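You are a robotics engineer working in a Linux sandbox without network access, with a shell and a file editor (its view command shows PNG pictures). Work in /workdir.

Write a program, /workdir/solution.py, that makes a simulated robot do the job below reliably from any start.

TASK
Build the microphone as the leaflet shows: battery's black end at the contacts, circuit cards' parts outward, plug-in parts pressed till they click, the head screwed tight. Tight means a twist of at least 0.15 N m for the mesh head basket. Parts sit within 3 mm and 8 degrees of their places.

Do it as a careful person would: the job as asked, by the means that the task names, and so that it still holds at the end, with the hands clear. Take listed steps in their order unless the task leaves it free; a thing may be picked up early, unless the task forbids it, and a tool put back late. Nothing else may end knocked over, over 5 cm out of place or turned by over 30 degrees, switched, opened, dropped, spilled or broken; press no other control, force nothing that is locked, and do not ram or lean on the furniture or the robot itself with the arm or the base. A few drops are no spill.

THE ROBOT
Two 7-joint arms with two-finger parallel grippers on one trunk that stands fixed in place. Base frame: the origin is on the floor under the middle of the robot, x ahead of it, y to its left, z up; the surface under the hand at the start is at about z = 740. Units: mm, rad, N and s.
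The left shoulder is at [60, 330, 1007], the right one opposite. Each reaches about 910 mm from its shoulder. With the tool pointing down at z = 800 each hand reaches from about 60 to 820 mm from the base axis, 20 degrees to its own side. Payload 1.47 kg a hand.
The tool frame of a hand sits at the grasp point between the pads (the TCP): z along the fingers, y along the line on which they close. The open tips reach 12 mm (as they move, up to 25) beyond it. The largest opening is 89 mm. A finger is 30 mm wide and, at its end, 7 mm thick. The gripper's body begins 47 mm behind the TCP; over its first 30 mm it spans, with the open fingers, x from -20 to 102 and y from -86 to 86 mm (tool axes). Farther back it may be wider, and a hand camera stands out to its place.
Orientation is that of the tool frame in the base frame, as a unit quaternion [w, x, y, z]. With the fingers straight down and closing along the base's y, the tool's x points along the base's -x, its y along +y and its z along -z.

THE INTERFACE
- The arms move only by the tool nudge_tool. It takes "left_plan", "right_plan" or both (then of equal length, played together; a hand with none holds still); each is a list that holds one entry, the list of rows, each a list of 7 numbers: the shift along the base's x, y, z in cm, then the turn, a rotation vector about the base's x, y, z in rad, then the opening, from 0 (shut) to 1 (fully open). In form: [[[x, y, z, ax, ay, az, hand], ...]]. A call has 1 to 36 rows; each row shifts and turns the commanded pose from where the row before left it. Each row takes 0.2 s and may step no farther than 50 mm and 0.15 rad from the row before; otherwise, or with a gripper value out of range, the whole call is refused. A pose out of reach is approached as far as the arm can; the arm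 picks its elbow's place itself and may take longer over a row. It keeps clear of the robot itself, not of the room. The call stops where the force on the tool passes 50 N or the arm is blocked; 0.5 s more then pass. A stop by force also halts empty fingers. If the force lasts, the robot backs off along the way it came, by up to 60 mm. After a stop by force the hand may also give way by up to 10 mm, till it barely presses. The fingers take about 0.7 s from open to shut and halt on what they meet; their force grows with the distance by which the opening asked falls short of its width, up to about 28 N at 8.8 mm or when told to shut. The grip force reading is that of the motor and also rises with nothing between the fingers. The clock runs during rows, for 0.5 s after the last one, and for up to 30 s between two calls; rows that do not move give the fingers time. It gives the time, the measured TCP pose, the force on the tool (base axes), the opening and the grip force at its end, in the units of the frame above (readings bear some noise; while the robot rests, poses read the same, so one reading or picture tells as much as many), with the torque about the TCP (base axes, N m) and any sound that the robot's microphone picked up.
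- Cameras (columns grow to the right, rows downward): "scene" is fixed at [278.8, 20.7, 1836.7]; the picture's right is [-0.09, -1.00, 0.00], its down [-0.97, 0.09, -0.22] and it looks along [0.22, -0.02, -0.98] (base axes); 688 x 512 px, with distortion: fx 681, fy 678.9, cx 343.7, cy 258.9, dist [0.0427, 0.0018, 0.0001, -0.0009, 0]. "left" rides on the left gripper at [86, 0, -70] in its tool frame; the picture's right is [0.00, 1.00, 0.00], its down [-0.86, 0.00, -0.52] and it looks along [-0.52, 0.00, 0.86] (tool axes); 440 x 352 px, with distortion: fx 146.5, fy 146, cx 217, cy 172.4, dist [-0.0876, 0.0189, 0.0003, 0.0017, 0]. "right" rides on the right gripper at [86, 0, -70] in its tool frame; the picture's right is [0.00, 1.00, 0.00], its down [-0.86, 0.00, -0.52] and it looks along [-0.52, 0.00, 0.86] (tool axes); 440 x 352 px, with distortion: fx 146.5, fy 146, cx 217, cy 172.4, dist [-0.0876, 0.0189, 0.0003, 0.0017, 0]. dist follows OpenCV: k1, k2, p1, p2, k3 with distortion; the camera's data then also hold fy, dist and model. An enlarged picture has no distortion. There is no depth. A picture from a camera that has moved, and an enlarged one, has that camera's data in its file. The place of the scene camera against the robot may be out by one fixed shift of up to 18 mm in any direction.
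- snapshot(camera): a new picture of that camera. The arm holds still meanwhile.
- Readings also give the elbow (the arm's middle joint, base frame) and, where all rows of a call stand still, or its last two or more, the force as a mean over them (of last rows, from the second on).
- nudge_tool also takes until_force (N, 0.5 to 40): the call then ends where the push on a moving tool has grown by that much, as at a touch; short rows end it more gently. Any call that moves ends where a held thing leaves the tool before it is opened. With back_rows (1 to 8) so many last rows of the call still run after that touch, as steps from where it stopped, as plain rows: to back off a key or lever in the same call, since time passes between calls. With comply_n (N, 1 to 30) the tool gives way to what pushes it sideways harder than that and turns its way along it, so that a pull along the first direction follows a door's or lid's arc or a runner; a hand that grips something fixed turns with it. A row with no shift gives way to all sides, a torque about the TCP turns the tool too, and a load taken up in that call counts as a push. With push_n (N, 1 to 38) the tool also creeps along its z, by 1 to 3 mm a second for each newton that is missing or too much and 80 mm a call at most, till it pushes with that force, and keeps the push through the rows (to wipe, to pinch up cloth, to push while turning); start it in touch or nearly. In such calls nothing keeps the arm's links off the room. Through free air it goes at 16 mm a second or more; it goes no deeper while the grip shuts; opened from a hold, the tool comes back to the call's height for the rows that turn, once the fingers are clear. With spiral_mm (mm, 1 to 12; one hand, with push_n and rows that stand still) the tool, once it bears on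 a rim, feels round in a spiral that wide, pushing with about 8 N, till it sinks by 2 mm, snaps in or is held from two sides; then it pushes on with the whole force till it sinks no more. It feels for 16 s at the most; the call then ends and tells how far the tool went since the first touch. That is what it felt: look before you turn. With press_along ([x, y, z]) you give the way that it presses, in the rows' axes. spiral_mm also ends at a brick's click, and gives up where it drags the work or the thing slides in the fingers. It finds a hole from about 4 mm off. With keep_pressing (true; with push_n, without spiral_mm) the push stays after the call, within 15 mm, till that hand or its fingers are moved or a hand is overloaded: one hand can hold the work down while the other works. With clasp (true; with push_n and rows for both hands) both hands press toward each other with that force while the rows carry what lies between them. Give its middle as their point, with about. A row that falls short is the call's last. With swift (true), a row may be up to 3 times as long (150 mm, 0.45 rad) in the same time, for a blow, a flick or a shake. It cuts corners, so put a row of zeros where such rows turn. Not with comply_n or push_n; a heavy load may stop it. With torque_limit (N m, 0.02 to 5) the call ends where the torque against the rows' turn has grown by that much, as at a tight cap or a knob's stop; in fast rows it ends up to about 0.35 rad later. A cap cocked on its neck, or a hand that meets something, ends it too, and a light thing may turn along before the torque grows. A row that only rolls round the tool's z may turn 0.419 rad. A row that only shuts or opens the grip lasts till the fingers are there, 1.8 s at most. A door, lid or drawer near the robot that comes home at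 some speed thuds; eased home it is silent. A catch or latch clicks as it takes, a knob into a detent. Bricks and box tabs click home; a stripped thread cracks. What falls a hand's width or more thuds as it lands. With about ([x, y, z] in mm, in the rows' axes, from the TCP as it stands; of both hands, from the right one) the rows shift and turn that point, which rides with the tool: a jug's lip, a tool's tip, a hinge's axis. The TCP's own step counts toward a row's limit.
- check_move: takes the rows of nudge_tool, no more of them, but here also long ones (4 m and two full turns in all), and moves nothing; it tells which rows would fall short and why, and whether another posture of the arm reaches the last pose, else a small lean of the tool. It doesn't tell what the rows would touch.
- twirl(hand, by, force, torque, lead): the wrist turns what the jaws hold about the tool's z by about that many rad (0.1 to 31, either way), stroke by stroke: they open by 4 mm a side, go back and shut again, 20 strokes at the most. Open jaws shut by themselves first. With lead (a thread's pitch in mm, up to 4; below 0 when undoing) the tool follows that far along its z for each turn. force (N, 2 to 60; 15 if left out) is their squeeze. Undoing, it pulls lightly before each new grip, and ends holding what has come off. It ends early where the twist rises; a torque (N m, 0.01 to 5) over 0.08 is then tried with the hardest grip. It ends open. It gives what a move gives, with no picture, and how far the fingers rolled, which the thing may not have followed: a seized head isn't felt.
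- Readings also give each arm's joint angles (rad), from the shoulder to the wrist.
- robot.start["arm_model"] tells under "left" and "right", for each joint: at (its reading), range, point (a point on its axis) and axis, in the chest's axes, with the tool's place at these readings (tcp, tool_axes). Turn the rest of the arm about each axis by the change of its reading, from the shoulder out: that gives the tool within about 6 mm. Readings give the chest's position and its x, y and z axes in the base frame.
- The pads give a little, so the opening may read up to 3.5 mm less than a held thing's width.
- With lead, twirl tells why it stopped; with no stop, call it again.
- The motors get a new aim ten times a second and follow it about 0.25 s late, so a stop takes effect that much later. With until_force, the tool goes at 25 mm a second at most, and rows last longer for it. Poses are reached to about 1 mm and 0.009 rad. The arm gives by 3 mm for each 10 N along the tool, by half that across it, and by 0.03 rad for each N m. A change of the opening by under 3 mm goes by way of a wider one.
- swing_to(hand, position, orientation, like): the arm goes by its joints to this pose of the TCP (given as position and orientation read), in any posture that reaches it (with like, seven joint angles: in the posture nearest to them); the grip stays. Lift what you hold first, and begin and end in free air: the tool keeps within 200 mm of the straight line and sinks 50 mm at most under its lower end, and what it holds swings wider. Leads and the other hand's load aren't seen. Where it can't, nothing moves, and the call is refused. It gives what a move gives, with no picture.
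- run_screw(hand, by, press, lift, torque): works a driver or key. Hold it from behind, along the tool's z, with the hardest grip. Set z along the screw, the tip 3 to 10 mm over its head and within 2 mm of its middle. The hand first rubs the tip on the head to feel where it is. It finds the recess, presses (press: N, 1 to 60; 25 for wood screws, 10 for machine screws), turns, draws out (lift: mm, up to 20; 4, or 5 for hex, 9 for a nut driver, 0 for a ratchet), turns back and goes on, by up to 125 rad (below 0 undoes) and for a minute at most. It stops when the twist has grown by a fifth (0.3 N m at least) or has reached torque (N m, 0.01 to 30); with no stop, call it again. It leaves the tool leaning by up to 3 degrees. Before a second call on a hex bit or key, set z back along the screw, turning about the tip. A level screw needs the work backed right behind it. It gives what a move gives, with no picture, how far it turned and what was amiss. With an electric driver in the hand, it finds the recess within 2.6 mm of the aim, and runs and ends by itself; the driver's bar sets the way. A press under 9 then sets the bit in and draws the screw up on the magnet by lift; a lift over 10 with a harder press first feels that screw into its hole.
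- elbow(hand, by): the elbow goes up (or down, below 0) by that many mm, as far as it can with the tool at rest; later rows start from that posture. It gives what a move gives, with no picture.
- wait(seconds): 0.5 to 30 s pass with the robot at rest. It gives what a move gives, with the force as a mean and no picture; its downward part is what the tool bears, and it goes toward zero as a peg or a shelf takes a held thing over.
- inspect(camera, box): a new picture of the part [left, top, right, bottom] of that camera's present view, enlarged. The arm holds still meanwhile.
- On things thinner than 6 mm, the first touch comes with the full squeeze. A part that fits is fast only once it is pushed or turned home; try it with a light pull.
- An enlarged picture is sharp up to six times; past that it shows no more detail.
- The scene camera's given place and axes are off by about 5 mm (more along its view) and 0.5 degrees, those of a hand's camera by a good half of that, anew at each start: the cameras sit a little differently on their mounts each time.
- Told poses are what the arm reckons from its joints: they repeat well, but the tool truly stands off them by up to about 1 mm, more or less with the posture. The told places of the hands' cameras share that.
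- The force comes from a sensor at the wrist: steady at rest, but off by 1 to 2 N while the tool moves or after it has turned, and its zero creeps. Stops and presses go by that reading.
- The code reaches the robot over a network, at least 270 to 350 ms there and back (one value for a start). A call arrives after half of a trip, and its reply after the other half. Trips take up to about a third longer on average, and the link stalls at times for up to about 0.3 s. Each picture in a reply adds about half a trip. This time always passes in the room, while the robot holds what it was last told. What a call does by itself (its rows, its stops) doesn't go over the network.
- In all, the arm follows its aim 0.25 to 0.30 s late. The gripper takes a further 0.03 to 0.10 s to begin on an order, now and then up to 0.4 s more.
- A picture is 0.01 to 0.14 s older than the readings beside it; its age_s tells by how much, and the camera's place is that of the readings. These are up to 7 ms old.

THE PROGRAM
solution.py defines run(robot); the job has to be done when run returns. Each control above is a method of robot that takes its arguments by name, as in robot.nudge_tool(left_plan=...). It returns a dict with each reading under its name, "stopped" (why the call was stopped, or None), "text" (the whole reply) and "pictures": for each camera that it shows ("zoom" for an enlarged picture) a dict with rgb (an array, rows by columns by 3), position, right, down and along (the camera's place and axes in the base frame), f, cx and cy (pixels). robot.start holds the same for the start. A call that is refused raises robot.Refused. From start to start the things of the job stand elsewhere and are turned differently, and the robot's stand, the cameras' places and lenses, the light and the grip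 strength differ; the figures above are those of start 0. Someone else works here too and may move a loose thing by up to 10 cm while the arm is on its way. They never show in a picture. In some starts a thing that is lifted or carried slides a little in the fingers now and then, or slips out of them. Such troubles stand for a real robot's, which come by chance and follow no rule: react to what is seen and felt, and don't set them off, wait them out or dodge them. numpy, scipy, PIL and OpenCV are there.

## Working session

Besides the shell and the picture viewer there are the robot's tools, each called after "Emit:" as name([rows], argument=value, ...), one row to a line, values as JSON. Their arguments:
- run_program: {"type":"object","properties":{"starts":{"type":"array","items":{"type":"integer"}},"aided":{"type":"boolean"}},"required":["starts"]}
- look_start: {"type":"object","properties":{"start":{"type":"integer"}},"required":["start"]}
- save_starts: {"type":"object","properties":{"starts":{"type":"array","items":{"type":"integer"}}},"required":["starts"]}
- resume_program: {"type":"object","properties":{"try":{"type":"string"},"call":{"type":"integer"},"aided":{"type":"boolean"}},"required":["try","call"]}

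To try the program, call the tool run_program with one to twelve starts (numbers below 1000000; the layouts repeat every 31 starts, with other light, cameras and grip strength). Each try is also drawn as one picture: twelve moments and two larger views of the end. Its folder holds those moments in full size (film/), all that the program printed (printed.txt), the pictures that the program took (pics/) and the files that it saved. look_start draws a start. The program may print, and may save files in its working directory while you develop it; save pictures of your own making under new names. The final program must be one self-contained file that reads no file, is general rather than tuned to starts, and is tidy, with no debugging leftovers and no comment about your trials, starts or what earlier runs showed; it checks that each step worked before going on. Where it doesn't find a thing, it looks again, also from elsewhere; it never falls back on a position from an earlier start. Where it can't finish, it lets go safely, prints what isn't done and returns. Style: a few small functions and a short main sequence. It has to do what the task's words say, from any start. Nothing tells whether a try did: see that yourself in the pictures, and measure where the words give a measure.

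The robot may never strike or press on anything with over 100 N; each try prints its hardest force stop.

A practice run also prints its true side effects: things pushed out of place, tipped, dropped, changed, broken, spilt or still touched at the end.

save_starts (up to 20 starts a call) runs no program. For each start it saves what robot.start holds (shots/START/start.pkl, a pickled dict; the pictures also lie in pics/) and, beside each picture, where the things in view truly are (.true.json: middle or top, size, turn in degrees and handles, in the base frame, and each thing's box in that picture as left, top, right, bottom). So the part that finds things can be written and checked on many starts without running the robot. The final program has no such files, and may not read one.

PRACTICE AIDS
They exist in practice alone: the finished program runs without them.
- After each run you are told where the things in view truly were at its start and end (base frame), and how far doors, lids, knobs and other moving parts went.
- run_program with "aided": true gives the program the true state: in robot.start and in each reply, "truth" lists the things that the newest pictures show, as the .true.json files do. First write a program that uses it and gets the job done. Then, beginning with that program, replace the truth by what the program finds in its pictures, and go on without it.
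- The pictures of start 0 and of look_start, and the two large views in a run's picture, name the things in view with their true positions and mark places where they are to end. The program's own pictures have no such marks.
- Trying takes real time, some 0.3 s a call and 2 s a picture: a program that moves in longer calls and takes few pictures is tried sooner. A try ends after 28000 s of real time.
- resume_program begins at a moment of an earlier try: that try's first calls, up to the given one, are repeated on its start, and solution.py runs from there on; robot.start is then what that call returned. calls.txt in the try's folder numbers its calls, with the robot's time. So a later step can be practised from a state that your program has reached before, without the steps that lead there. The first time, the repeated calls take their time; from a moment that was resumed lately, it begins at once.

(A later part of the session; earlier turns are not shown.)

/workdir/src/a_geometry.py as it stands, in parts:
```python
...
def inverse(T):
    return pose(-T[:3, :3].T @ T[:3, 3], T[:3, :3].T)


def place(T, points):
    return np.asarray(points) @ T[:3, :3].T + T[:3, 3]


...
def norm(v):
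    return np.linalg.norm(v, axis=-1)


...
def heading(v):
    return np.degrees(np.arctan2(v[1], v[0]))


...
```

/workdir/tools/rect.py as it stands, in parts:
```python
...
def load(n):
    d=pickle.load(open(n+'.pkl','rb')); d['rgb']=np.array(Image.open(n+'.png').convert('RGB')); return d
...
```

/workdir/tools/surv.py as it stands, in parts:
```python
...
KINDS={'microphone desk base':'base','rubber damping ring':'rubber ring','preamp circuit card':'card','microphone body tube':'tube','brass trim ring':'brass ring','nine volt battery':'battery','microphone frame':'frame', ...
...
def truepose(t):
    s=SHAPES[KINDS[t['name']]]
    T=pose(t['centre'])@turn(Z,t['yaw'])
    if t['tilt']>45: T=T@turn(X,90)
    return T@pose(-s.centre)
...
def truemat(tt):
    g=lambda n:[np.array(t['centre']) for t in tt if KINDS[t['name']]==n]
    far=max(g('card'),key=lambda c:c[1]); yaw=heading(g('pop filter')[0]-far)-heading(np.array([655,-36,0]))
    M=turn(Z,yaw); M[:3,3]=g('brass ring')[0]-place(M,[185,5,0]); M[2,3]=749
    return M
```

```bash
cd /workdir && cat src/g_plan.py dev/rec.py dev/exp1.py dev/collect2.py
```

```text
# ---------------------------------------------------------------- choosing a grip

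# Grips that differ only in where the pads lie: the tool's poses in the part's frame, how poorly
# each holds, and the part's width there.
Grips = namedtuple("Grips", "poses costs width")
# A place for the tool, with the arm's joints and the fingers' opening there.
Stand = namedtuple("Stand", "cost pose joints opening")
Plan = namedtuple("Plan", "cost hand grip width take put")


def likenesses(kind):
    """The turns that leave a part as it is."""
    count = PARTS[kind].turns or 24
    turns = [turn(Z, 360 * k / count) for k in range(count)]
    if kind in REVERSIBLE:
        turns += [T @ pose(2 * SHAPES[kind].centre) @ turn(X, 180) for T in turns]
    return np.array(turns)


def pad_cost(part, patch, forward, aside, end):
    """How poorly a pad holds this patch when it points forward and its end lies there."""
    inward = np.c_[(end - patch) @ forward, 16 - np.abs((patch - end) @ aside), 36 - (end - patch) @ forward].min(axis=1)
    held = patch[inward > 0]
    if len(held) < 2 or inward.max() < 3:
        return np.inf
    spread = np.sqrt(held.var(axis=0).sum()) + 1
    lever = norm(held.mean(axis=0) - [0, part.middle])
    off_middle = (held.mean(axis=0) - end) @ aside
    return (2.5 / spread) ** 2 + (3.5 / inward.max()) ** 2 + part.weight * lever / spread / 5 + (off_middle / 12) ** 2


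@functools.cache
def grips(kind):
    """The ways to hold a part, by pinch and lean of the tool."""
    part, tree, found = PARTS[kind], cKDTree(SHAPES[kind].points), []
    for pinch, lean in itertools.product(part.pinches, np.arange(-105, 106, 15)):
        patch = np.array(list(itertools.product(*[np.linspace(a, b, int((b - a) / 1.5) + 1) for a, b in pinch[2:]])))
        forward, aside = turn(X, lean)[1:3, 1:3] @ [0, -1], turn(X, lean)[1:3, 1]
        spheres, span = hand_balls(pinch.width + 0.8), max(8, np.ptp(patch @ aside) / 2 - 6)
        options = []
        for depth, offset in itertools.product((4, 5, 6, 7.5, 9, 12, 16, 22, 30, 38, 46), np.linspace(-span, span, 5)):
            end = ((patch @ forward).min() + depth) * forward + ((patch @ aside).mean() + offset) * aside
            options.append((pad_cost(part, patch, forward, aside, end) + pinch_cost(lean), end - tip(pinch.width) * forward))
        for side in (1, -1) if part.turns == 1 else (1,):
            poses = np.array([turn(Z, pinch.heading) @ pose((0, *middle)) @ turn(X, lean) @ turn(Z, 90 * side) @ DOWN
                              for _, middle in options])
            costs = np.array([cost for cost, _ in options])
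            gaps = tree.query(carried(poses, spheres)[..., :3], distance_upper_bound=50)[0] - spheres[:, 3]
            fine = (costs < 6) & (gaps.min(axis=1) > -0.2) & (gaps[:, -len(BODY_BALLS):].min(axis=1) > 6)
            if fine.any():
                found.append(Grips(poses[fine], costs[fine], pinch.width))
    return found


def pinch_cost(lean):
    return 0.25 * np.radians(lean) ** 2


def room_costs(space, poses, width, opening):
    """How cramped a hand is at each of these poses, shut and open, and on its way back from there."""
    fingers = carried(poses, np.vstack([finger_balls(width), finger_balls(opening)]))
    body = carried(poses, BODY_BALLS)
    costs, low = np.full(len(poses), np.inf), space.above(fingers)
    clear = (low > 0.3) & (space.above(body) > 8)
    if clear.any():
        back = np.c_[-poses[clear, :3, 2], np.zeros(clear.sum())][:, None]
        near = np.minimum(space.beside(fingers[clear], 6), space.beside(fingers[clear, 1::2] + 25 * back, 6))
        wide = np.min([space.beside(body[clear] + way, 20) for way in (0, 50 * back, 100 * back, [0, 0, 45, 0])], axis=0)
        cost = 2 * (1 - near / 6) ** 2 + 2 * (1 - wide / 20) ** 2 + 2 * np.clip(1 - low[clear] / 3, 0, 1) ** 2
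        costs[clear] = np.where((near > 0.3) & (wide > 5), cost, np.inf)
    return costs


def reach_costs(hand, space, poses, lift):
    """How strained the arm is at each of these poses and at that lift above them; and its joints."""
    costs, joints = np.full(len(poses), np.inf), np.zeros((len(poses), 7))
    slope = np.arccos(np.clip(-poses[:, 2, 2], -1, 1))
    tried = np.flatnonzero((norm(poses[:, :3, 3] - 150 * poses[:, :3, 2] - hand.arm.shoulder) < 800) & (slope < 1.85))
    if len(tried):
        joints[tried], ok = hand.arm.solve(poses[tried])
        tried = tried[ok]
    if len(tried):
        raised, ok = hand.arm.solve(pose(lift * Z) @ poses[tried], joints[tried])
        gap = space.gap(hand.arm.link_balls(hand.arm.forward(joints[tried])[1]))
        strain = hand.arm.strain(joints[tried]) + hand.arm.strain(raised) / 2
        costs[tried] = np.where(ok & (gap > 5), strain + 1 - gap / 25 + 0.4 * slope[tried] ** 2, np.inf)
    return costs, joints


class Site:
    """Where a hand is to take or put a part: the poses that the part may have there, and the room round it."""

    def __init__(self, space, poses, lift, openings):
        self.space, self.poses, self.lift, self.openings = space, np.asarray(poses), lift, openings

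    def reach(self, hand, families):
        """For each family of grips (row) and pose of the part (column) the cost of reaching there."""
        middles = np.array([family.poses[family.costs.argmin()] for family in families])
        costs, _ = reach_costs(hand, self.space, (self.poses[None] @ middles[:, None]).reshape(-1, 4, 4), self.lift)
        return costs.reshape(len(families), -1)

    def room(self, family, reach):
        """For each grip of a family the least cost here, and the tool's pose and the opening for it."""
        columns = [k for k in np.argsort(reach)[:12] if reach[k] < reach.min() + 2]
        poses = self.poses[columns][None] @ family.poses[:, None]
        openings = [min(family.width + extra, WIDE) for extra in self.openings]
        costs = np.stack([room_costs(self.space, poses.reshape(-1, 4, 4), family.width, opening).reshape(poses.shape[:2])
                          + reach[columns] + 0.7 * k for k, opening in enumerate(openings)], axis=2)
        column, opening = np.unravel_index(costs.reshape(len(poses), -1).argmin(axis=1), costs.shape[1:])
        return costs.min(axis=(1, 2)), poses[np.arange(len(poses)), column], np.array(openings)[opening]

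    def stand(self, hand, cost, T, opening):
        reach, joints = reach_costs(hand, self.space, T[None], self.lift)
        return Stand(cost, T, joints[0], opening) if np.isfinite(reach[0]) else None


def best_plan(hands, families, sites):
    """The hand and grip that serve these sites best, with a stand at each; None if there is none."""
    ranked, best = [], None
    for hand in hands:
        reaches = [site.reach(hand, families) for site in sites]
        for family, *rows in zip(families, *reaches):
            ranked.append((family.costs.min() + sum(row.min() for row in rows), hand, family, rows))
    for bound, hand, family, rows in sorted((entry for entry in ranked if np.isfinite(entry[0])), key=lambda entry: entry[0]):
        if best and bound + 0.6 * (best.cost - ranked_bound) + 0.1 >= best.cost:
            break
        rooms = [site.room(family, row) for site, row in zip(sites, rows)]
        totals = family.costs + sum(room[0] for room in rooms)
        k = totals.argmin()
        if totals[k] < (best.cost if best else np.inf):
            stands = [site.stand(hand, *(column[k] for column in room)) for site, room in zip(sites, rooms)]
            if all(stands):
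                best, ranked_bound = Plan(totals[k], hand, family.poses[k], family.width, stands[0], stands[-1]), bound
    return best


# ---- development only
import pickle, time, os, traceback
from PIL import Image
np.set_printoptions(precision=2,suppress=True,linewidth=200)
np.set_printoptions(legacy='1.25')
TILES=[]; LOG=open('log.txt','w'); T0=time.time(); CALLS=[0]; TRUTH={}; SIMT=[0]
def log(*a): print(f'[{CALLS[0]} {SIMT[0]:.0f}s {time.time()-T0:.0f}r]',*a,file=LOG,flush=True)
def shortpose(T):
    z=T[:3,2]; return f"({T[0,3]:.1f},{T[1,3]:.1f},{T[2,3]:.1f}) yaw {heading(T[:3,0]):.1f} z({z[0]:.3f},{z[1]:.3f},{z[2]:.2f})"
class Rec:
    def __init__(s,r): s.r=r; s.start=r.start; s.Refused=r.Refused; s.take(r.start)
    def take(s,r):
        SIMT[0]=r.get('t',SIMT[0])
        seen={}
        for t in r.get('truth') or []: seen.setdefault(t['name'],[]).append(t)
        TRUTH.update(seen)
    def __getattr__(s,n):
        f=getattr(s.r,n)
        def g(**k):
            r=f(**k); CALLS[0]+=1; s.take(r)
            extra={a:b for a,b in r.items() if not a.startswith(('left_','right_','chest','left j','right j')) and a not in('text','t','pictures','truth','taken') and b and n not in('inspect',) and not a.startswith('stopped in')}; extra={a:(b[:90] if a=='stopped' else b) for a,b in extra.items()}
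            if extra: log('   ',n,{a:b for a,b in k.items() if 'plan' not in a and a not in('like','position','orientation')},extra)
            return r
        return g
def dumpview(v,name,**more):
    cv2.imwrite(name+'.jpg',v.rgb[...,::-1],[1,96,cv2.IMWRITE_JPEG_SAMPLING_FACTOR,cv2.IMWRITE_JPEG_SAMPLING_FACTOR_444])
    pickle.dump(dict(camera=v.camera,f=v.f,centre=v.centre,tool=v.tool,opening=v.opening,truth=dict(TRUTH),**more),open(name+'.pkl','wb'))
KINDS={'microphone desk base':'base','rubber damping ring':'rubber ring','preamp circuit card':'card','microphone body tube':'tube','brass trim ring':'brass ring','nine volt battery':'battery','microphone frame':'frame','capsule deck':'deck','capsule saddle':'saddle','microphone capsule':'capsule','mesh head basket':'basket','battery cover':'battery cover','gain knob':'gain knob','mute button cap':'mute cap','pop filter':'pop filter'}
def truepose(t):
    s=SHAPES[KINDS[t['name']]]; c=s.centre.copy()
    T=pose(t['centre'])@turn(Z,t['yaw'])
    if t['tilt']>45: T=T@turn(X,90)
    return T@pose(-c)
def trueworld(truth):
    th=[Thing(KINDS[t['name']],truepose(t)) for t in truth if t['name'] in KINDS]
    p=[t for t in th if t.kind=='pop filter'][0]; b=[t for t in th if t.kind=='brass ring'][0]; c=[t for t in th if t.kind=='card']
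    far=max(c,key=lambda t:t.pose[1,3]); yaw=heading(p.pose[:3,3]-far.pose[:3,3])-heading(np.array([655,-35,0]))
    M=turn(Z,yaw); M[:3,3]=b.pose[:3,3]-place(M,[185,5,0]); M[2,3]=749
    th+=[Thing('holders',M),Thing('leaflet',M@pose((50,200,-9)))]
    return th,M
def calibrate(h,base,sp):
    c=place(base.pose,[0,0,TOP]); out=heading(c-h.arm.shoulder); vs=[]
    for yaw,lean,el,dist in [(90,0,58,215),(180,15,75,215),(270,0,58,215)]:
        yaw=out+yaw*h.side; R=turn(turn(Z,out)[:3,1],-lean)@turn(Z,yaw)@DOWN
        eye=c+dist*(np.cos(np.radians(el))*(turn(Z,yaw)@DOWN)[:3,0]+np.sin(np.radians(el))*Z)
        G=shifted(R,eye-place(R,CAMERA[:3,3])); q,ok=h.arm.solve([G])
        if ok[0]: h.travel(sp,G,q[0]); vs.append(h.view(c,125))
    T,M=fit_mount(base.shape,base.pose,vs,finger_shape(h.opening)); h.mount=h.mount@M; d=difference(np.eye(4),M)
    log('calib',h.name,len(vs),shortpose(T),d[:3],np.degrees(d[3:])); base.pose=T
def tr(kind): return [(t['centre'],t['yaw'],t['tilt'],t['foot_top_z']) for n,l in TRUTH.items() for t in l if KINDS.get(n)==kind]
def park(h,sp): h.travel(sp,pose((250,480*h.side,1130))@DOWN)
def back(T,d): return T@pose((0,0,-d))
N=[0]
def see(h,thing,name,radius=None):
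    v=h.view(place(thing.pose,thing.shape.centre),radius or thing.shape.radius+15); N[0]+=1
    dumpview(v,f'{N[0]:03d}_{name}',opening=h.opening,kind=thing.kind,T=thing.pose,mount=h.mount); return v
def take(p,t,things,M):
    h=p.hand; sp=Space(things,M); rel=inverse(t.pose)@p.take.pose
    h.asked=p.take.opening
    clear=max(place(inverse(p.take.pose),place(t.pose,t.shape.corners))[:,2].min()*-1+tip(h.asked)+8,20)
    h.travel(sp,back(p.take.pose,clear+40),h.arm.solve([back(p.take.pose,clear+40)],p.take.joints)[0][0])
    T0=t.pose; vs=[see(h,t,'far')]; t.pose=fit(t.shape,t.pose,vs,trust(6,4),reach=4); T1=t.pose
    h.line(back(t.pose@rel,clear)); vs.append(see(h,t,'near')); t.pose=fit(t.shape,t.pose,vs,trust(6,4),reach=2)
    log('seen',t.kind,'truth',shortpose(T0),'far',shortpose(T1),'both',shortpose(t.pose),support(t.shape,t.pose,vs))
    ok=h.line(t.pose@rel,10,until_force=8); e=difference(t.pose@rel,h.pose)[:3]
    vs.append(see(h,t,'at')); t.pose=fit(t.shape,t.pose,vs,trust(6,4),reach=1); log('   three',shortpose(t.pose))
    G=inverse(h.pose)@t.pose; h.grip(0); G[1,3]-=place(G,[0,0,t.shape.centre[2]])[1] if t.kind not in('card',) else G[1,3]
    log('gripped',ok,e,h.opening,h.force); h.load,h.grasp=t,G
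    h.line(shifted(h.aim,30*Z),10); v=see(h,t,'held'); F=fit(t.shape,t.pose,[v],trust((.4,.4,3),2),reach=2)
    d=difference(G,inverse(h.pose)@F,t.shape.centre); log('held',d[:3],np.degrees(d[3:]),support(t.shape,F,[v]),h.opening); h.grasp=inverse(h.pose)@F; t.pose=F
def put(p,t,step,base,done,things,M,fmax=24):
    h=p.hand; sp=Space([x for x in things if x is not t],M)
    rel=inverse(base.pose)@shifted(p.put.pose@inverse(p.grip),-step.drop*Z)
    goal=lambda up:shifted(base.pose@rel,up*Z)@inverse(h.grasp)
    look=back(goal(step.entry+12),35); h.travel(sp,look,h.arm.solve([look],p.put.joints)[0][0])
    v=see(h,t,'carry'); F=fit(t.shape,t.pose,[v],trust((.4,.4,3),2),reach=3); d=difference(h.grasp,inverse(h.pose)@F,t.shape.centre); log('carry',d[:3],np.degrees(d[3:]),support(t.shape,F,[v])); h.grasp=inverse(h.pose)@F; t.pose=F
    vs=[see(h,base,'base',110),see(h,Thing(t.kind,shifted(base.pose@rel,(step.entry-t.shape.centre[2])*Z)),'site',35)]; others=[(x.shape,x.pose) for x in done+[t]]
    B=fit(base.shape,base.pose,vs,trust(3,(.3,.3,2)),others,reach=3); log('base',shortpose(B),support(base.shape,B,vs,others)); 
    for x in done:
        x.pose=B@inverse(base.pose)@x.pose
    base.pose=B
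    h.line(goal(step.entry+14)); off=np.zeros(3)
    for k in range(3):
        h.line(shifted(goal(step.entry+3),off),6); e=difference(h.pose,goal(step.entry+3))[:3]; log('err',e)
        if norm(e[:2])<.45 or k==2: break
        off[:2]+=e[:2]; h.line(shifted(goal(step.entry+14),off))
    see(h,t,'above'); f0=h.force.copy(); z=lambda:(inverse(base.pose)@t.pose)[2,3]-step.seat[2,3]
    ok=h.line(shifted(goal(-3),off),4,until_force=4); log('touch',ok,'z %.1f'%z(),h.force-f0,difference(h.pose,goal(z()))[:3])
    for k in range(12):
        ok=h.line(shifted(h.aim,-3.0*Z),1); log('  push z %.1f'%z(),h.force-f0,h.opening)
        if h.force[2]-f0[2]>fmax or not ok or z()<step.drop-3.5: break
    see(h,t,'pressed'); h.line(shifted(h.pose,0*Z)); log('relaxed z %.1f'%z(),h.force-f0)
    h.load=None; h.grip(p.put.opening); h.line(back(h.aim,60)); v=see(h,t,'after')
    F=fit(t.shape,base.pose@rel,[v],trust(4,4),others[:-1],reach=4); log('after',shortpose(inverse(base.pose)@F),support(t.shape,F,[v]),'TRUTH',tr(t.kind),tr('base')); t.pose=base.pose@rel
def run(robot):
    robot=Rec(robot); hands=[Hand(robot,n) for n in('left','right')]
    things,M=trueworld(robot.start['truth']); base=[t for t in things if t.kind=='base'][0]; base.pose[2,3]=749; done=[]
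    for h in hands: h.line(pose((250,480*h.side,1130))@DOWN,45)
    for h in hands: calibrate(h,base,Space(things,M)); park(h,Space(things,M))
    last=None
    for step in STEPS[:UPTO]:
        t=[t for t in things if t.kind==step.kind and t not in done][0]
        space=Space([x for x in things if x is not t],M); L=likenesses(t.kind); seat=base.pose@step.seat
        p=best_plan(hands,grips(t.kind),[Site(space,t.pose@L,45,(20,12,6)),Site(space,shifted(seat,step.drop*Z)@L[:24],step.entry-step.drop+15,(8,))])
        log('=====',t.kind,p.hand.name,p.cost,p.width,place(p.grip,[0,0,tip(p.width)]),angle(p.grip[:3,2],-Z))
        if last and last is not p.hand: park(last,Space(things,M))
        last=p.hand
        take(p,t,things,M); put(p,t,step,base,done,things,M); done.append(t)
    park(last,Space(things,M))
UPTO=15
def run(robot):
    robot=Rec(robot); hands=[Hand(robot,n) for n in('left','right')]
    for h in hands: h.swing(pose((460,240*h.side,1200))@turn(Y,-15)@turn(Z,180)@DOWN); log(h.joints,shortpose(h.pose))
    for h in hands:
        ys=sorted([-140*h.side,640*h.side])
        dumpview(h.overview(np.array([260,ys[0]]),np.array([930,ys[1]])),h.name)
```

```bash
cd /workdir && cat tools/lib.py tools/surv.py tools/lay.py; ls runs; ls runs/012_start64; nproc; free -g
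```

```text
import sys,glob,pickle,os,time
sys.path.insert(0,'/workdir/tools')
exec(''.join(open(f).read() for f in sorted(glob.glob('/workdir/src/*.py'))))
from rect import tile
np.set_printoptions(precision=2,suppress=True,linewidth=200)
def loadview(n,mount=None,hand=True):
    d=pickle.load(open(n+'.pkl','rb'))
    if 'camera' in d:
        rgb=cv2.imread(n+'.jpg')[...,::-1].copy()
        cam=d['camera'] if mount is None else d['tool']@mount
        v=View(rgb,cam,d['f'],d['centre'],d['tool'] if d.get('tool') is not None else np.eye(4),d.get('opening',88))
        if not hand: v.blockers=[]
    else:
        rgb=cv2.imread(n+'.png')[...,::-1].copy()
        v=View(rgb,camera_pose(d),d['f'],(d['cx'],d['cy']),np.eye(4),88); v.blockers=[]
    v.d=d; v.name=n
    return v
def overlay(v,items,k=2,crop=None,gamma=1,others=()):
    im=cv2.resize((255*(v.rgb/255.)**gamma).astype('u1'),None,fx=k,fy=k,interpolation=cv2.INTER_CUBIC)
    for n,(s,T) in enumerate(items):
        p,uv,nn,l=v.outline(s,T,[o for o in items if o[1] is not T]+list(others))
        for u in (uv+.5)*k-.5: cv2.circle(im,(int(u[0]*16),int(u[1]*16)),10,[(255,0,255),(0,255,255),(255,255,0),(0,255,0)][n%4],-1,cv2.LINE_AA,4)
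    if crop is not None:
        c=(v.project(crop[0])*k).astype(int); h=int(crop[1]*v.scale(crop[0])*k)
        im=im[max(0,c[1]-h):c[1]+h,max(0,c[0]-h):c[0]+h]
    return im
def sp(T):
    z=T[:3,2]; return f"({T[0,3]:.2f},{T[1,3]:.2f},{T[2,3]:.2f}) yaw {heading(T[:3,0]):.2f} z({z[0]:.3f},{z[1]:.3f},{z[2]:.2f})"
def fitdims(make,P,free,groups,reach=(2,1,.6,.6),spread=None,sigma=1.0,mounts=True,poseprior=None,verbose=True,viewshift=0):
    """groups: list of dict(T=pose, views=[...], others=[]); each view has .key naming its camera"""
    P=dict(P); keys=sorted({v.key for g in groups for v in g['views'] if v.key}) if mounts else []
    allv=[v for g in groups for v in g['views']]
    nP=len(free); n=nP+6*len(groups)+6*len(keys)+(3*len(allv) if viewshift else 0); P0=dict(P); M={k:np.eye(4) for k in keys}
    for g in groups: g.setdefault('T0',g['T'])
    for v in allv: v.sh=np.zeros(3)
    for w in reach:
        s=make(P); trees=[]
        for f in free:
            e=make({**P,f:P[f]+.02}).edges; trees.append((cKDTree(np.c_[e[:,:3],np.abs(e[:,3:6])*5]),e))
        ms=[]; W=np.zeros((n,n)); pull=np.zeros(n)
        for i,f in enumerate(free): W[i,i]=1/sigma**2; pull[i]=P0[f]-P[f]
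        for gi,g in enumerate(groups):
            T=g['T']; a=nP+6*gi; W[a:a+6,a:a+6]=g.get('W',trust(10,3)); pull[a:a+6]=difference(T,g['T0'],s.centre)
            for v in g['views']:
                off,cl,ln,sl=match_edges(v,s,T,g.get('others',()),w*1.5)
                if not len(off): continue
                rows=s.outline(place(inverse(T),v.eye)); rows=rows[v.shows(place(T,rows[:,:3]),g.get('others',()))]
                J=np.zeros((len(off),n)); J[:,a:a+6]=sl[:,:6]
                if v.key in keys: b=nP+6*len(groups)+6*keys.index(v.key); J[:,b:b+6]=sl[:,7:]
                if viewshift: b=nP+6*len(groups)+6*len(keys)+3*allv.index(v); J[:,b:b+3]=sl[:,7:10]
                for i,(tr,e) in enumerate(trees):
                    k=tr.query(np.c_[rows[:,:3],np.abs(rows[:,3:6])*5])[1]; d=e[k,:3]-rows[:,:3]
                    d-=rows[:,3:6]*np.sum(d*rows[:,3:6],1)[:,None]; d[norm(d)>.1]=0
                    J[:,i]=np.sum((d/.02)@T[:3,:3].T*sl[:,:3],1)
                ms.append((off,cl,ln,J))
        for ki,k in enumerate(keys):
            b=nP+6*len(groups)+6*ki; W[b:b+6,b:b+6]=trust(4,.5); pull[b:b+6]=difference(M[k],np.eye(4))
        if viewshift:
            for vi,v in enumerate(allv):
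                b=nP+6*len(groups)+6*len(keys)+3*vi; W[b:b+3,b:b+3]=np.eye(3)/viewshift**2; pull[b:b+3]=-v.sh
        st=solve_step(ms,np.geomspace(w/2,max(w/4,.15),6),W,pull)
        for i,f in enumerate(free): P[f]+=st[i]
        for gi,g in enumerate(groups): g['T']=nudged(g['T'],st[nP+6*gi:nP+6*gi+6],s.centre)
        for ki,k in enumerate(keys):
            b=nP+6*len(groups)+6*ki; ch=nudged(np.eye(4),st[b:b+6]); M[k]=M[k]@ch
            for v in allv:
                if v.key==k: v.camera=v.camera@ch
        if viewshift:
            for vi,v in enumerate(allv):
                b=nP+6*len(groups)+6*len(keys)+3*vi; v.sh+=st[b:b+3]; v.camera=v.camera@pose(st[b:b+3])
    if verbose:
        print(' '.join(f'{f}={P[f]:.2f}' for f in free))
        for k in keys: d=difference(np.eye(4),M[k]); print(k,d[:3],np.degrees(d[3:]))
    return P,M
exec(open('/workdir/tools/lib.py').read())
import json
KINDS={'microphone desk base':'base','rubber damping ring':'rubber ring','preamp circuit card':'card','microphone body tube':'tube','brass trim ring':'brass ring','nine volt battery':'battery','microphone frame':'frame','capsule deck':'deck','capsule saddle':'saddle','microphone capsule':'capsule','mesh head basket':'basket','battery cover':'battery cover','gain knob':'gain knob','mute button cap':'mute cap','pop filter':'pop filter'}
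RUNS=[f'runs/012_start{s}' for s in [64, 65, 67, 68, 69, 71, 72, 73, 74, 75, 76, 79]]
def truth(run):
    s=int(run.split('start')[1])%31
    return json.load(open(f'/workdir/shots/{s}/pics/000_scene.true.json'))['things']
def truepose(t):
    s=SHAPES[KINDS[t['name']]]
    T=pose(t['centre'])@turn(Z,t['yaw'])
    if t['tilt']>45: T=T@turn(X,90)
    return T@pose(-s.centre)
class Q(dict):
    __getattr__=dict.__getitem__
def truemat(tt):
    g=lambda n:[np.array(t['centre']) for t in tt if KINDS[t['name']]==n]
    far=max(g('card'),key=lambda c:c[1]); yaw=heading(g('pop filter')[0]-far)-heading(np.array([655,-36,0]))
    M=turn(Z,yaw); M[:3,3]=g('brass ring')[0]-place(M,[185,5,0]); M[2,3]=749
    return M
import json,glob,pickle
import numpy as np
T={}
for s in range(31):
    th={}
    try:
        for c in ['scene','left','right']:
            for t in json.load(open(f'shots/{s}/pics/000_{c}.true.json'))['things']:
                th[(t['name'],tuple(t['centre']))]=t
    except FileNotFoundError: continue
    T[s]=list(th.values())
names=sorted({t['name'] for s in T for t in T[s]})
for n in names:
    print(n, [t['size'] for t in T[0] if t['name']==n][:1])
    print('  ', ' | '.join(f"{s}:{t['centre'][0]:.0f},{t['centre'][1]:.0f},{t['centre'][2]:.0f} y{t['yaw']:.0f} t{t['tilt']}" for s in T for t in T[s] if t['name']==n))
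for s in T:
    d=pickle.load(open(f'shots/{s}/start.pkl','rb'))
    p=d['pictures']['scene']
    print(s,len(T[s]),p['position'],p['along'],p['right'][:2],p['f'],p['rgb'].shape,d['pictures']['left']['f'],d['left_position'],d['right_position'],d['chest position'][2])
002_start1
003_start1
004_start0
004_start4
005_start4
006_start4
007_start4
008_start4
009_start35
009_start4
010_start33
010_start34
010_start36
010_start37
010_start38
010_start40
010_start41
010_start42
010_start43
010_start44
010_start45
010_start46
011_start46
012_start64
012_start65
012_start67
012_start68
012_start69
012_start71
012_start72
012_start73
012_start74
012_start75
012_start76
012_start79
calls.txt
film
film.png
left.jpg
left.pkl
log.txt
pics
printed.txt
right.jpg
right.pkl
solution.py
2
               total        used        free      shared  buff/cache   available
Mem:               3           0           3           0           0           3
Swap:              0           0           0
```

```bash
cd /workdir && python3 -c "
import cv2,numpy as np
a=cv2.imread('runs/012_start73/left.jpg');b=cv2.imread('runs/012_start73/right.jpg');print(a.shape,b.shape)
im=np.hstack([a,b]);cv2.imwrite('view/a.png',cv2.resize(im,None,fx=.8,fy=.8,interpolation=cv2.INTER_AREA))
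"; cat tools/rect.py | head -40; python3 -c "
import json;print(json.dumps(json.load(open('/workdir/shots/11/pics/000_scene.true.json')))[:1500])"
```

```text
(1072, 1248, 3) (1072, 1248, 3)
import numpy as np, pickle, cv2
from PIL import Image
from scipy.spatial.transform import Rotation as Rot
def quat2R(q): return Rot.from_quat([q[1],q[2],q[3],q[0]]).as_matrix()
def load(n):
    d=pickle.load(open(n+'.pkl','rb')); d['rgb']=np.array(Image.open(n+'.png').convert('RGB')); return d
def proj(p,X):
    v=X-p['position']; z=v@p['along']; x=v@p['right']/z; y=v@p['down']/z
    if 'dist' in p:
        k=p['dist']; r2=x*x+y*y; f=1+k[0]*r2+k[1]*r2*r2
        x,y=x*f+2*k[2]*x*y+k[3]*(r2+2*x*x),y*f+k[2]*(r2+2*y*y)+2*k[3]*x*y
    return p['cx']+p['f']*x,p['cy']+p.get('fy',p['f'])*y
def rect(p,O,ex,ey,xr,yr,s=4,grid=10,gamma=1):
    xs=np.arange(xr[0],xr[1],1/s); ys=np.arange(yr[1],yr[0],-1/s)
    X=np.array(O)+xs[None,:,None]*np.array(ex)+ys[:,None,None]*np.array(ey)
    u,v=proj(p,X)
    im=cv2.remap(p['rgb'],u.astype('f4'),v.astype('f4'),cv2.INTER_CUBIC)
    im=(255*(im/255)**gamma).astype('u1'); ov=im.copy()
    for x in np.arange(np.ceil(xr[0]/grid)*grid,xr[1],grid):
        c=int(round((x-xr[0])*s)); cv2.line(ov,(c,0),(c,im.shape[0]),(0,255,255) if x else (255,0,255),1)
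    for y in np.arange(np.ceil(yr[0]/grid)*grid,yr[1],grid):
        c=int(round((yr[1]-y)*s)); cv2.line(ov,(0,c),(im.shape[1],c),(0,255,255) if y else (255,0,255),1)
    im=cv2.addWeighted(im,.7,ov,.3,0)
    for x in np.arange(np.ceil(xr[0]/grid)*grid,xr[1],grid): cv2.putText(im,f'{x:.0f}',(int((x-xr[0])*s)-8,10),0,.33,(255,255,0))
    for y in np.arange(np.ceil(yr[0]/grid)*grid,yr[1],grid): cv2.putText(im,f'{y:.0f}',(0,int((yr[1]-y)*s)+4),0,.33,(255,255,0))
    return im
def tile(ims,cols,out):
    w=max(i.shape[1] for i in ims); h=max(i.shape[0] for i in ims); rows=(len(ims)+cols-1)//cols
    M=np.zeros((h*rows,w*cols,3),'u1')
    for k,i in enumerate(ims): M[k//cols*h:k//cols*h+i.shape[0],k%cols*w:k%cols*w+i.shape[1]]=i
    Image.fromarray(M).save(out)
{"time_s": 0.0, "things": [{"name": "microphone desk base", "centre": [644.0, -162.0, 768.0], "size": [200.0, 170.0, 39.0], "yaw": -90.0, "tilt": 0, "foot_top_z": [749.0, 788.0], "box": [356, 244, 470, 360]}, {"name": "rubber damping ring", "centre": [445.0, -224.0, 752.0], "size": [44.0, 42.0, 13.0], "yaw": 56.0, "tilt": 16, "foot_top_z": [738.0, 766.0], "box": [327, 361, 350, 384]}, {"name": "preamp circuit card", "centre": [727.0, 98.0, 780.0], "size": [28.0, 8.0, 62.0], "yaw": -90.0, "tilt": 2, "foot_top_z": [749.0, 811.0], "box": [385, 168, 394, 188]}, {"name": "preamp circuit card", "centre": [728.0, 173.0, 780.0], "size": [28.0, 8.0, 62.0], "yaw": -90.0, "tilt": 2, "foot_top_z": [749.0, 811.0], "box": [369, 141, 378, 162]}, {"name": "microphone body tube", "centre": [830.0, -210.0, 764.0], "size": [48.0, 47.0, 72.0], "yaw": -82.0, "tilt": 90, "foot_top_z": [738.0, 790.0], "box": [480, 264, 523, 302]}, {"name": "brass trim ring", "centre": [628.0, -346.0, 765.0], "size": [52.0, 51.0, 8.0], "yaw": -90.0, "tilt": 0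, "foot_top_z": [761.0, 769.0], "box": [437, 373, 464, 401]}, {"name": "nine volt battery", "centre": [669.0, 134.0, 758.0], "size": [26.0, 49.0, 17.0], "yaw": 132.0, "tilt": 0, "foot_top_z": [749.0, 766.0], "box": [349, 170, 366, 193]}, {"name": "microphone frame", "centre": [654.0, 99.0, 772.0], "size": [48.0, 48.0, 112.0], "yaw": -132.0, "tilt": 92, "foot_top_z": [742.0, 802.0], "box": [332, 181, 384, 209]}, {"name": "capsule deck", "centre": [509.0, 136.0, 7
```

View /workdir/view/a.png

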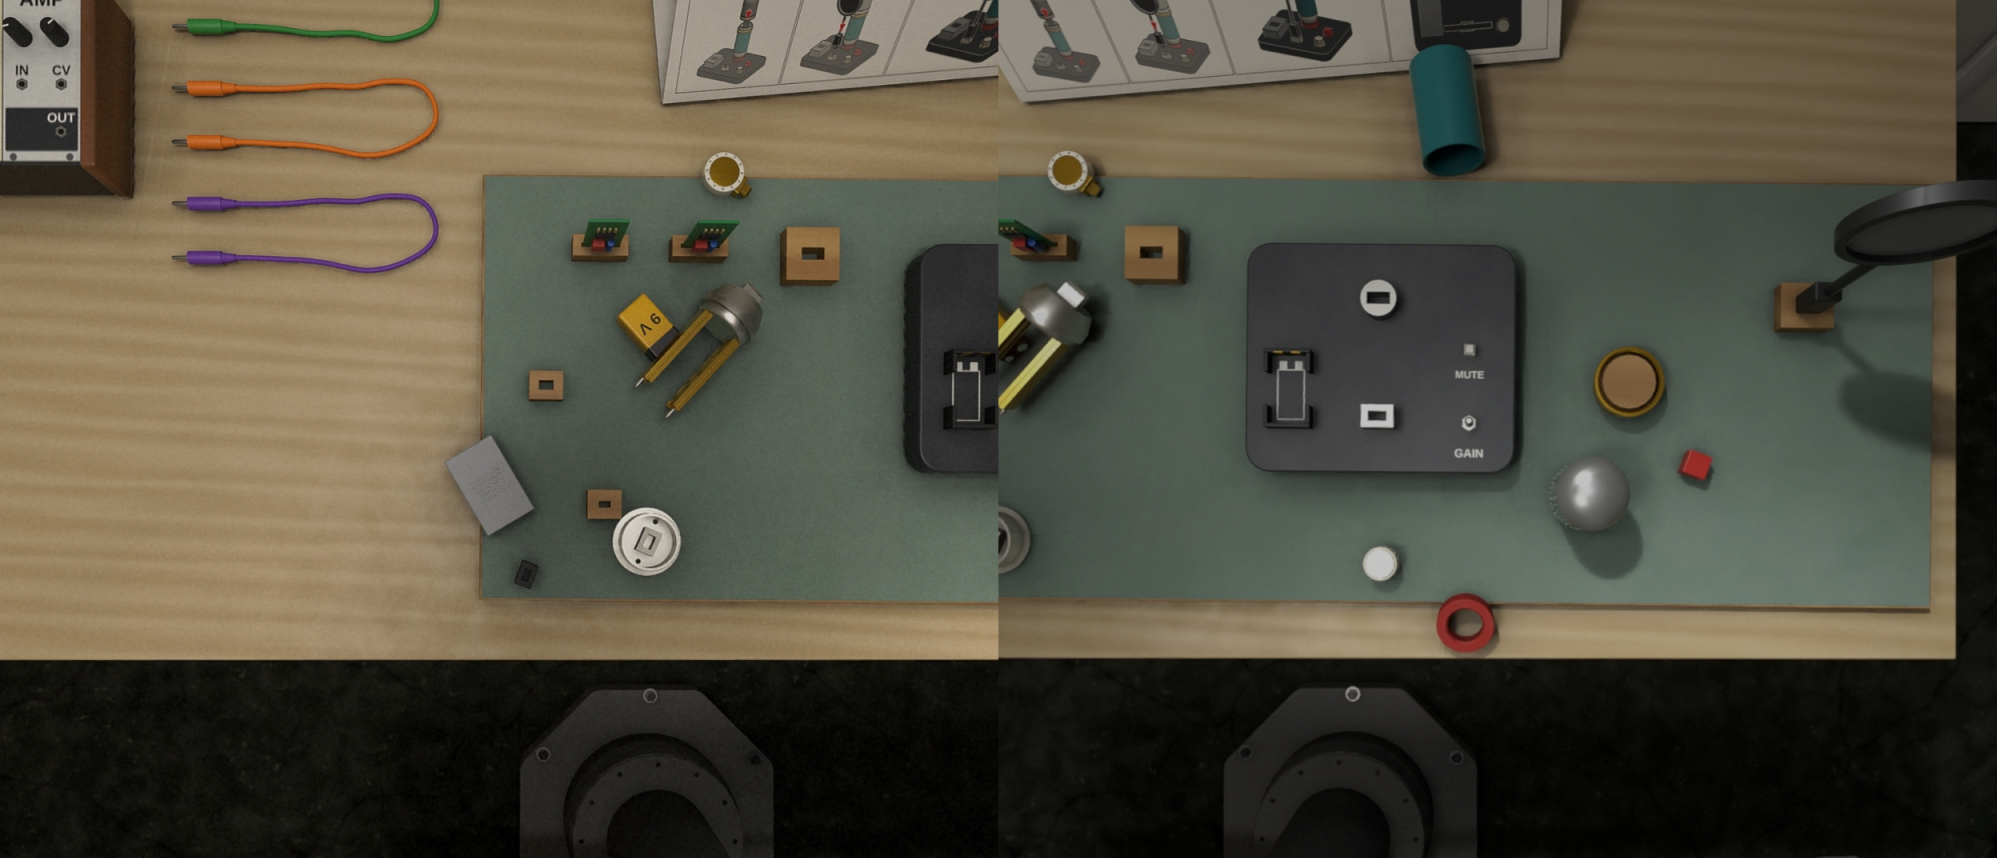

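```bash
cd /workdir && cat > /tmp/z.py <<'E'
exec(open('/workdir/tools/surv.py').read())
import collections
P=collections.defaultdict(list)
for s in range(20):
    th={}
    for c in ['scene','left','right']:
        for t in json.load(open(f'shots/{s}/pics/000_{c}.true.json'))['things']: th[(t['name'],tuple(t['centre']))]=t
    tt=list(th.values())
    try: M=truemat(tt)
    except Exception as e: print(s,'no mat');continue
    for t in tt:
        k=KINDS[t['name']]; P[k].append((s,*place(inverse(M),t['centre'])[:2].round().astype(int),t['tilt'],round((t['yaw']-heading(M[:3,0])+180)%360-180)))
    b=[t for t in tt if KINDS[t['name']]=='base'][0]; p=place(truepose(b),[0,40,0])[:2]
    print(s,M[:2,3].round(),'post',p.round(),[round(norm(p-[60,y])) for y in(330,-330)],end=' | ')
print()
for k,v in P.items():
    if k in('card','brass ring','pop filter'):continue
    a=np.array(v); print(k,a[:,1:3].min(0),a[:,1:3].max(0),'tilts',[(int(r[0]),int(r[3])) for r in a if r[3]>3])
print(P['frame']); print(P['base'])
E
python3 /tmp/z.py
```

```text
0 [480. -10.] post [540. -10.] [588, 577] | 1 [ 530. -110.] post [ 590. -110.] [689, 574] | 2 [580. -10.] post [588. -16.] [631, 614] | 3 [630. -10.] post [702.  -5.] [724, 719] | 4 [530. -60.] post [590. -60.] [658, 595] | 5 [ 630. -110.] post [ 725. -202.] [852, 677] | 6 [480. -60.] post [440. -38.] [529, 479] | 7 [ 632. -165.] post [ 668. -151.] [775, 634] | 8 [571.  -9.] post [630.  -8.] [663, 655] | 9 [634. -95.] post [709. -95.] [776, 690] | 10 [573.   1.] post [633.   2.] [660, 662] | 11 [ 624. -161.] post [ 684. -162.] [795, 646] | 12 [580. -10.] post [640. -10.] [672, 662] | 13 [ 630. -160.] post [ 733. -189.] [850, 688] | 14 [531.  55.] post [633.  77.] [626, 703] | 15 [539. -66.] post [594. -19.] [638, 618] | 16 [ 580. -160.]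 post [ 640. -160.] [759, 604] | 17 [ 580. -110.] post [490. -90.] [602, 493] | 18 [530. -60.] post [590. -60.] [658, 595] | 19 [642.  45.] post [708. -28.] [740, 715] | 
base [-46 -93] [ 52 102] tilts []
rubber ring [-316 -200] [231 176] tilts [(0, 20), (3, 19), (5, 17), (11, 16), (12, 18), (18, 17)]
tube [-452 -190] [ 47 217] tilts [(7, 12), (11, 90), (12, 90), (13, 90), (14, 12)]
battery [-315 -195] [-160   46] tilts [(16, 24)]
frame [-419 -187] [ 51 263] tilts [(0, 93), (2, 93), (5, 75), (6, 100), (11, 92), (18, 93)]
deck [-491 -178] [-86 238] tilts [(1, 17), (8, 17), (18, 14), (19, 12)]
saddle [-465 -201] [-71 197] tilts [(9, 90), (15, 90)]
capsule [-422 -175] [  5 169] tilts [(0, 90), (2, 90), (3, 90), (4, 90), (5, 90), (6, 90), (7, 108), (8, 90), (9, 90), (10, 92), (11, 90), (12, 90), (13, 88), (14, 90), (15, 90), (16, 90), (17, 90), (18, 90), (19, 90)]
basket [  22 -190] [410 214] tilts [(1, 12), (2, 91), (14, 91)]
battery cover [-495 -184] [-68 176] tilts [(0, 12), (6, 15), (7, 10), (14, 12), (18, 12)]
gain knob [-244 -199] [240 193] tilts []
mute cap [-138 -183] [388 190] tilts [(10, 90), (17, 90)]
[(0, np.int64(-194), np.int64(-7), 93, 12), (1, np.int64(-307), np.int64(193), 0, -11), (2, np.int64(-226), np.int64(263), 93, 8), (3, np.int64(-230), np.int64(29), 0, 37), (4, np.int64(-267), np.int64(-187), 0, -82), (5, np.int64(-75), np.int64(229), 75, -179), (6, np.int64(-271), np.int64(63), 100, 102), (7, np.int64(-34), np.int64(-108), 0, -162), (8, np.int64(-288), np.int64(43), 0, -153), (9, np.int64(-367), np.int64(-132), 0, 137), (10, np.int64(-139), np.int64(-179), 0, -7), (11, np.int64(-260), np.int64(28), 92, -42), (12, np.int64(-319), np.int64(-119), 0, -72), (13, np.int64(51), np.int64(-53), 0, -135), (14, np.int64(-176), np.int64(17), 0, 119), (15, np.int64(-419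), np.int64(-63), 0, 92), (16, np.int64(-270), np.int64(144), 0, 93), (17, np.int64(-189), np.int64(139), 0, 12), (18, np.int64(-244), np.int64(211), 93, 1), (19, np.int64(-383), np.int64(-40), 0, 170)]
[(0, np.int64(0), np.int64(20), 0, 0), (1, np.int64(0), np.int64(20), 0, 0), (2, np.int64(18), np.int64(46), 0, 163), (3, np.int64(9), np.int64(34), 0, 20), (4, np.int64(0), np.int64(20), 0, 0), (5, np.int64(52), np.int64(98), 0, -94), (6, np.int64(14), np.int64(-23), 0, 115), (7, np.int64(-31), np.int64(72), 0, -155), (8, np.int64(0), np.int64(19), 0, 0), (9, np.int64(-42), np.int64(73), 0, -88), (10, np.int64(0), np.int64(20), 0, 0), (11, np.int64(1), np.int64(20), 0, 0), (12, np.int64(0), np.int64(20), 0, 0), (13, np.int64(-11), np.int64(102), 1, -88), (14, np.int64(-26), np.int64(62), 0, -3), (15, np.int64(-46), np.int64(96), 0, -179), (16, np.int64(0), np.int64(20), 0, 0), (17, np.int64(20), np.int64(-93), 0, 85), (18, np.int64(0), np.int64(20), 0, 0), (19, np.int64(35), np.int64(53), 0, -74)]
```

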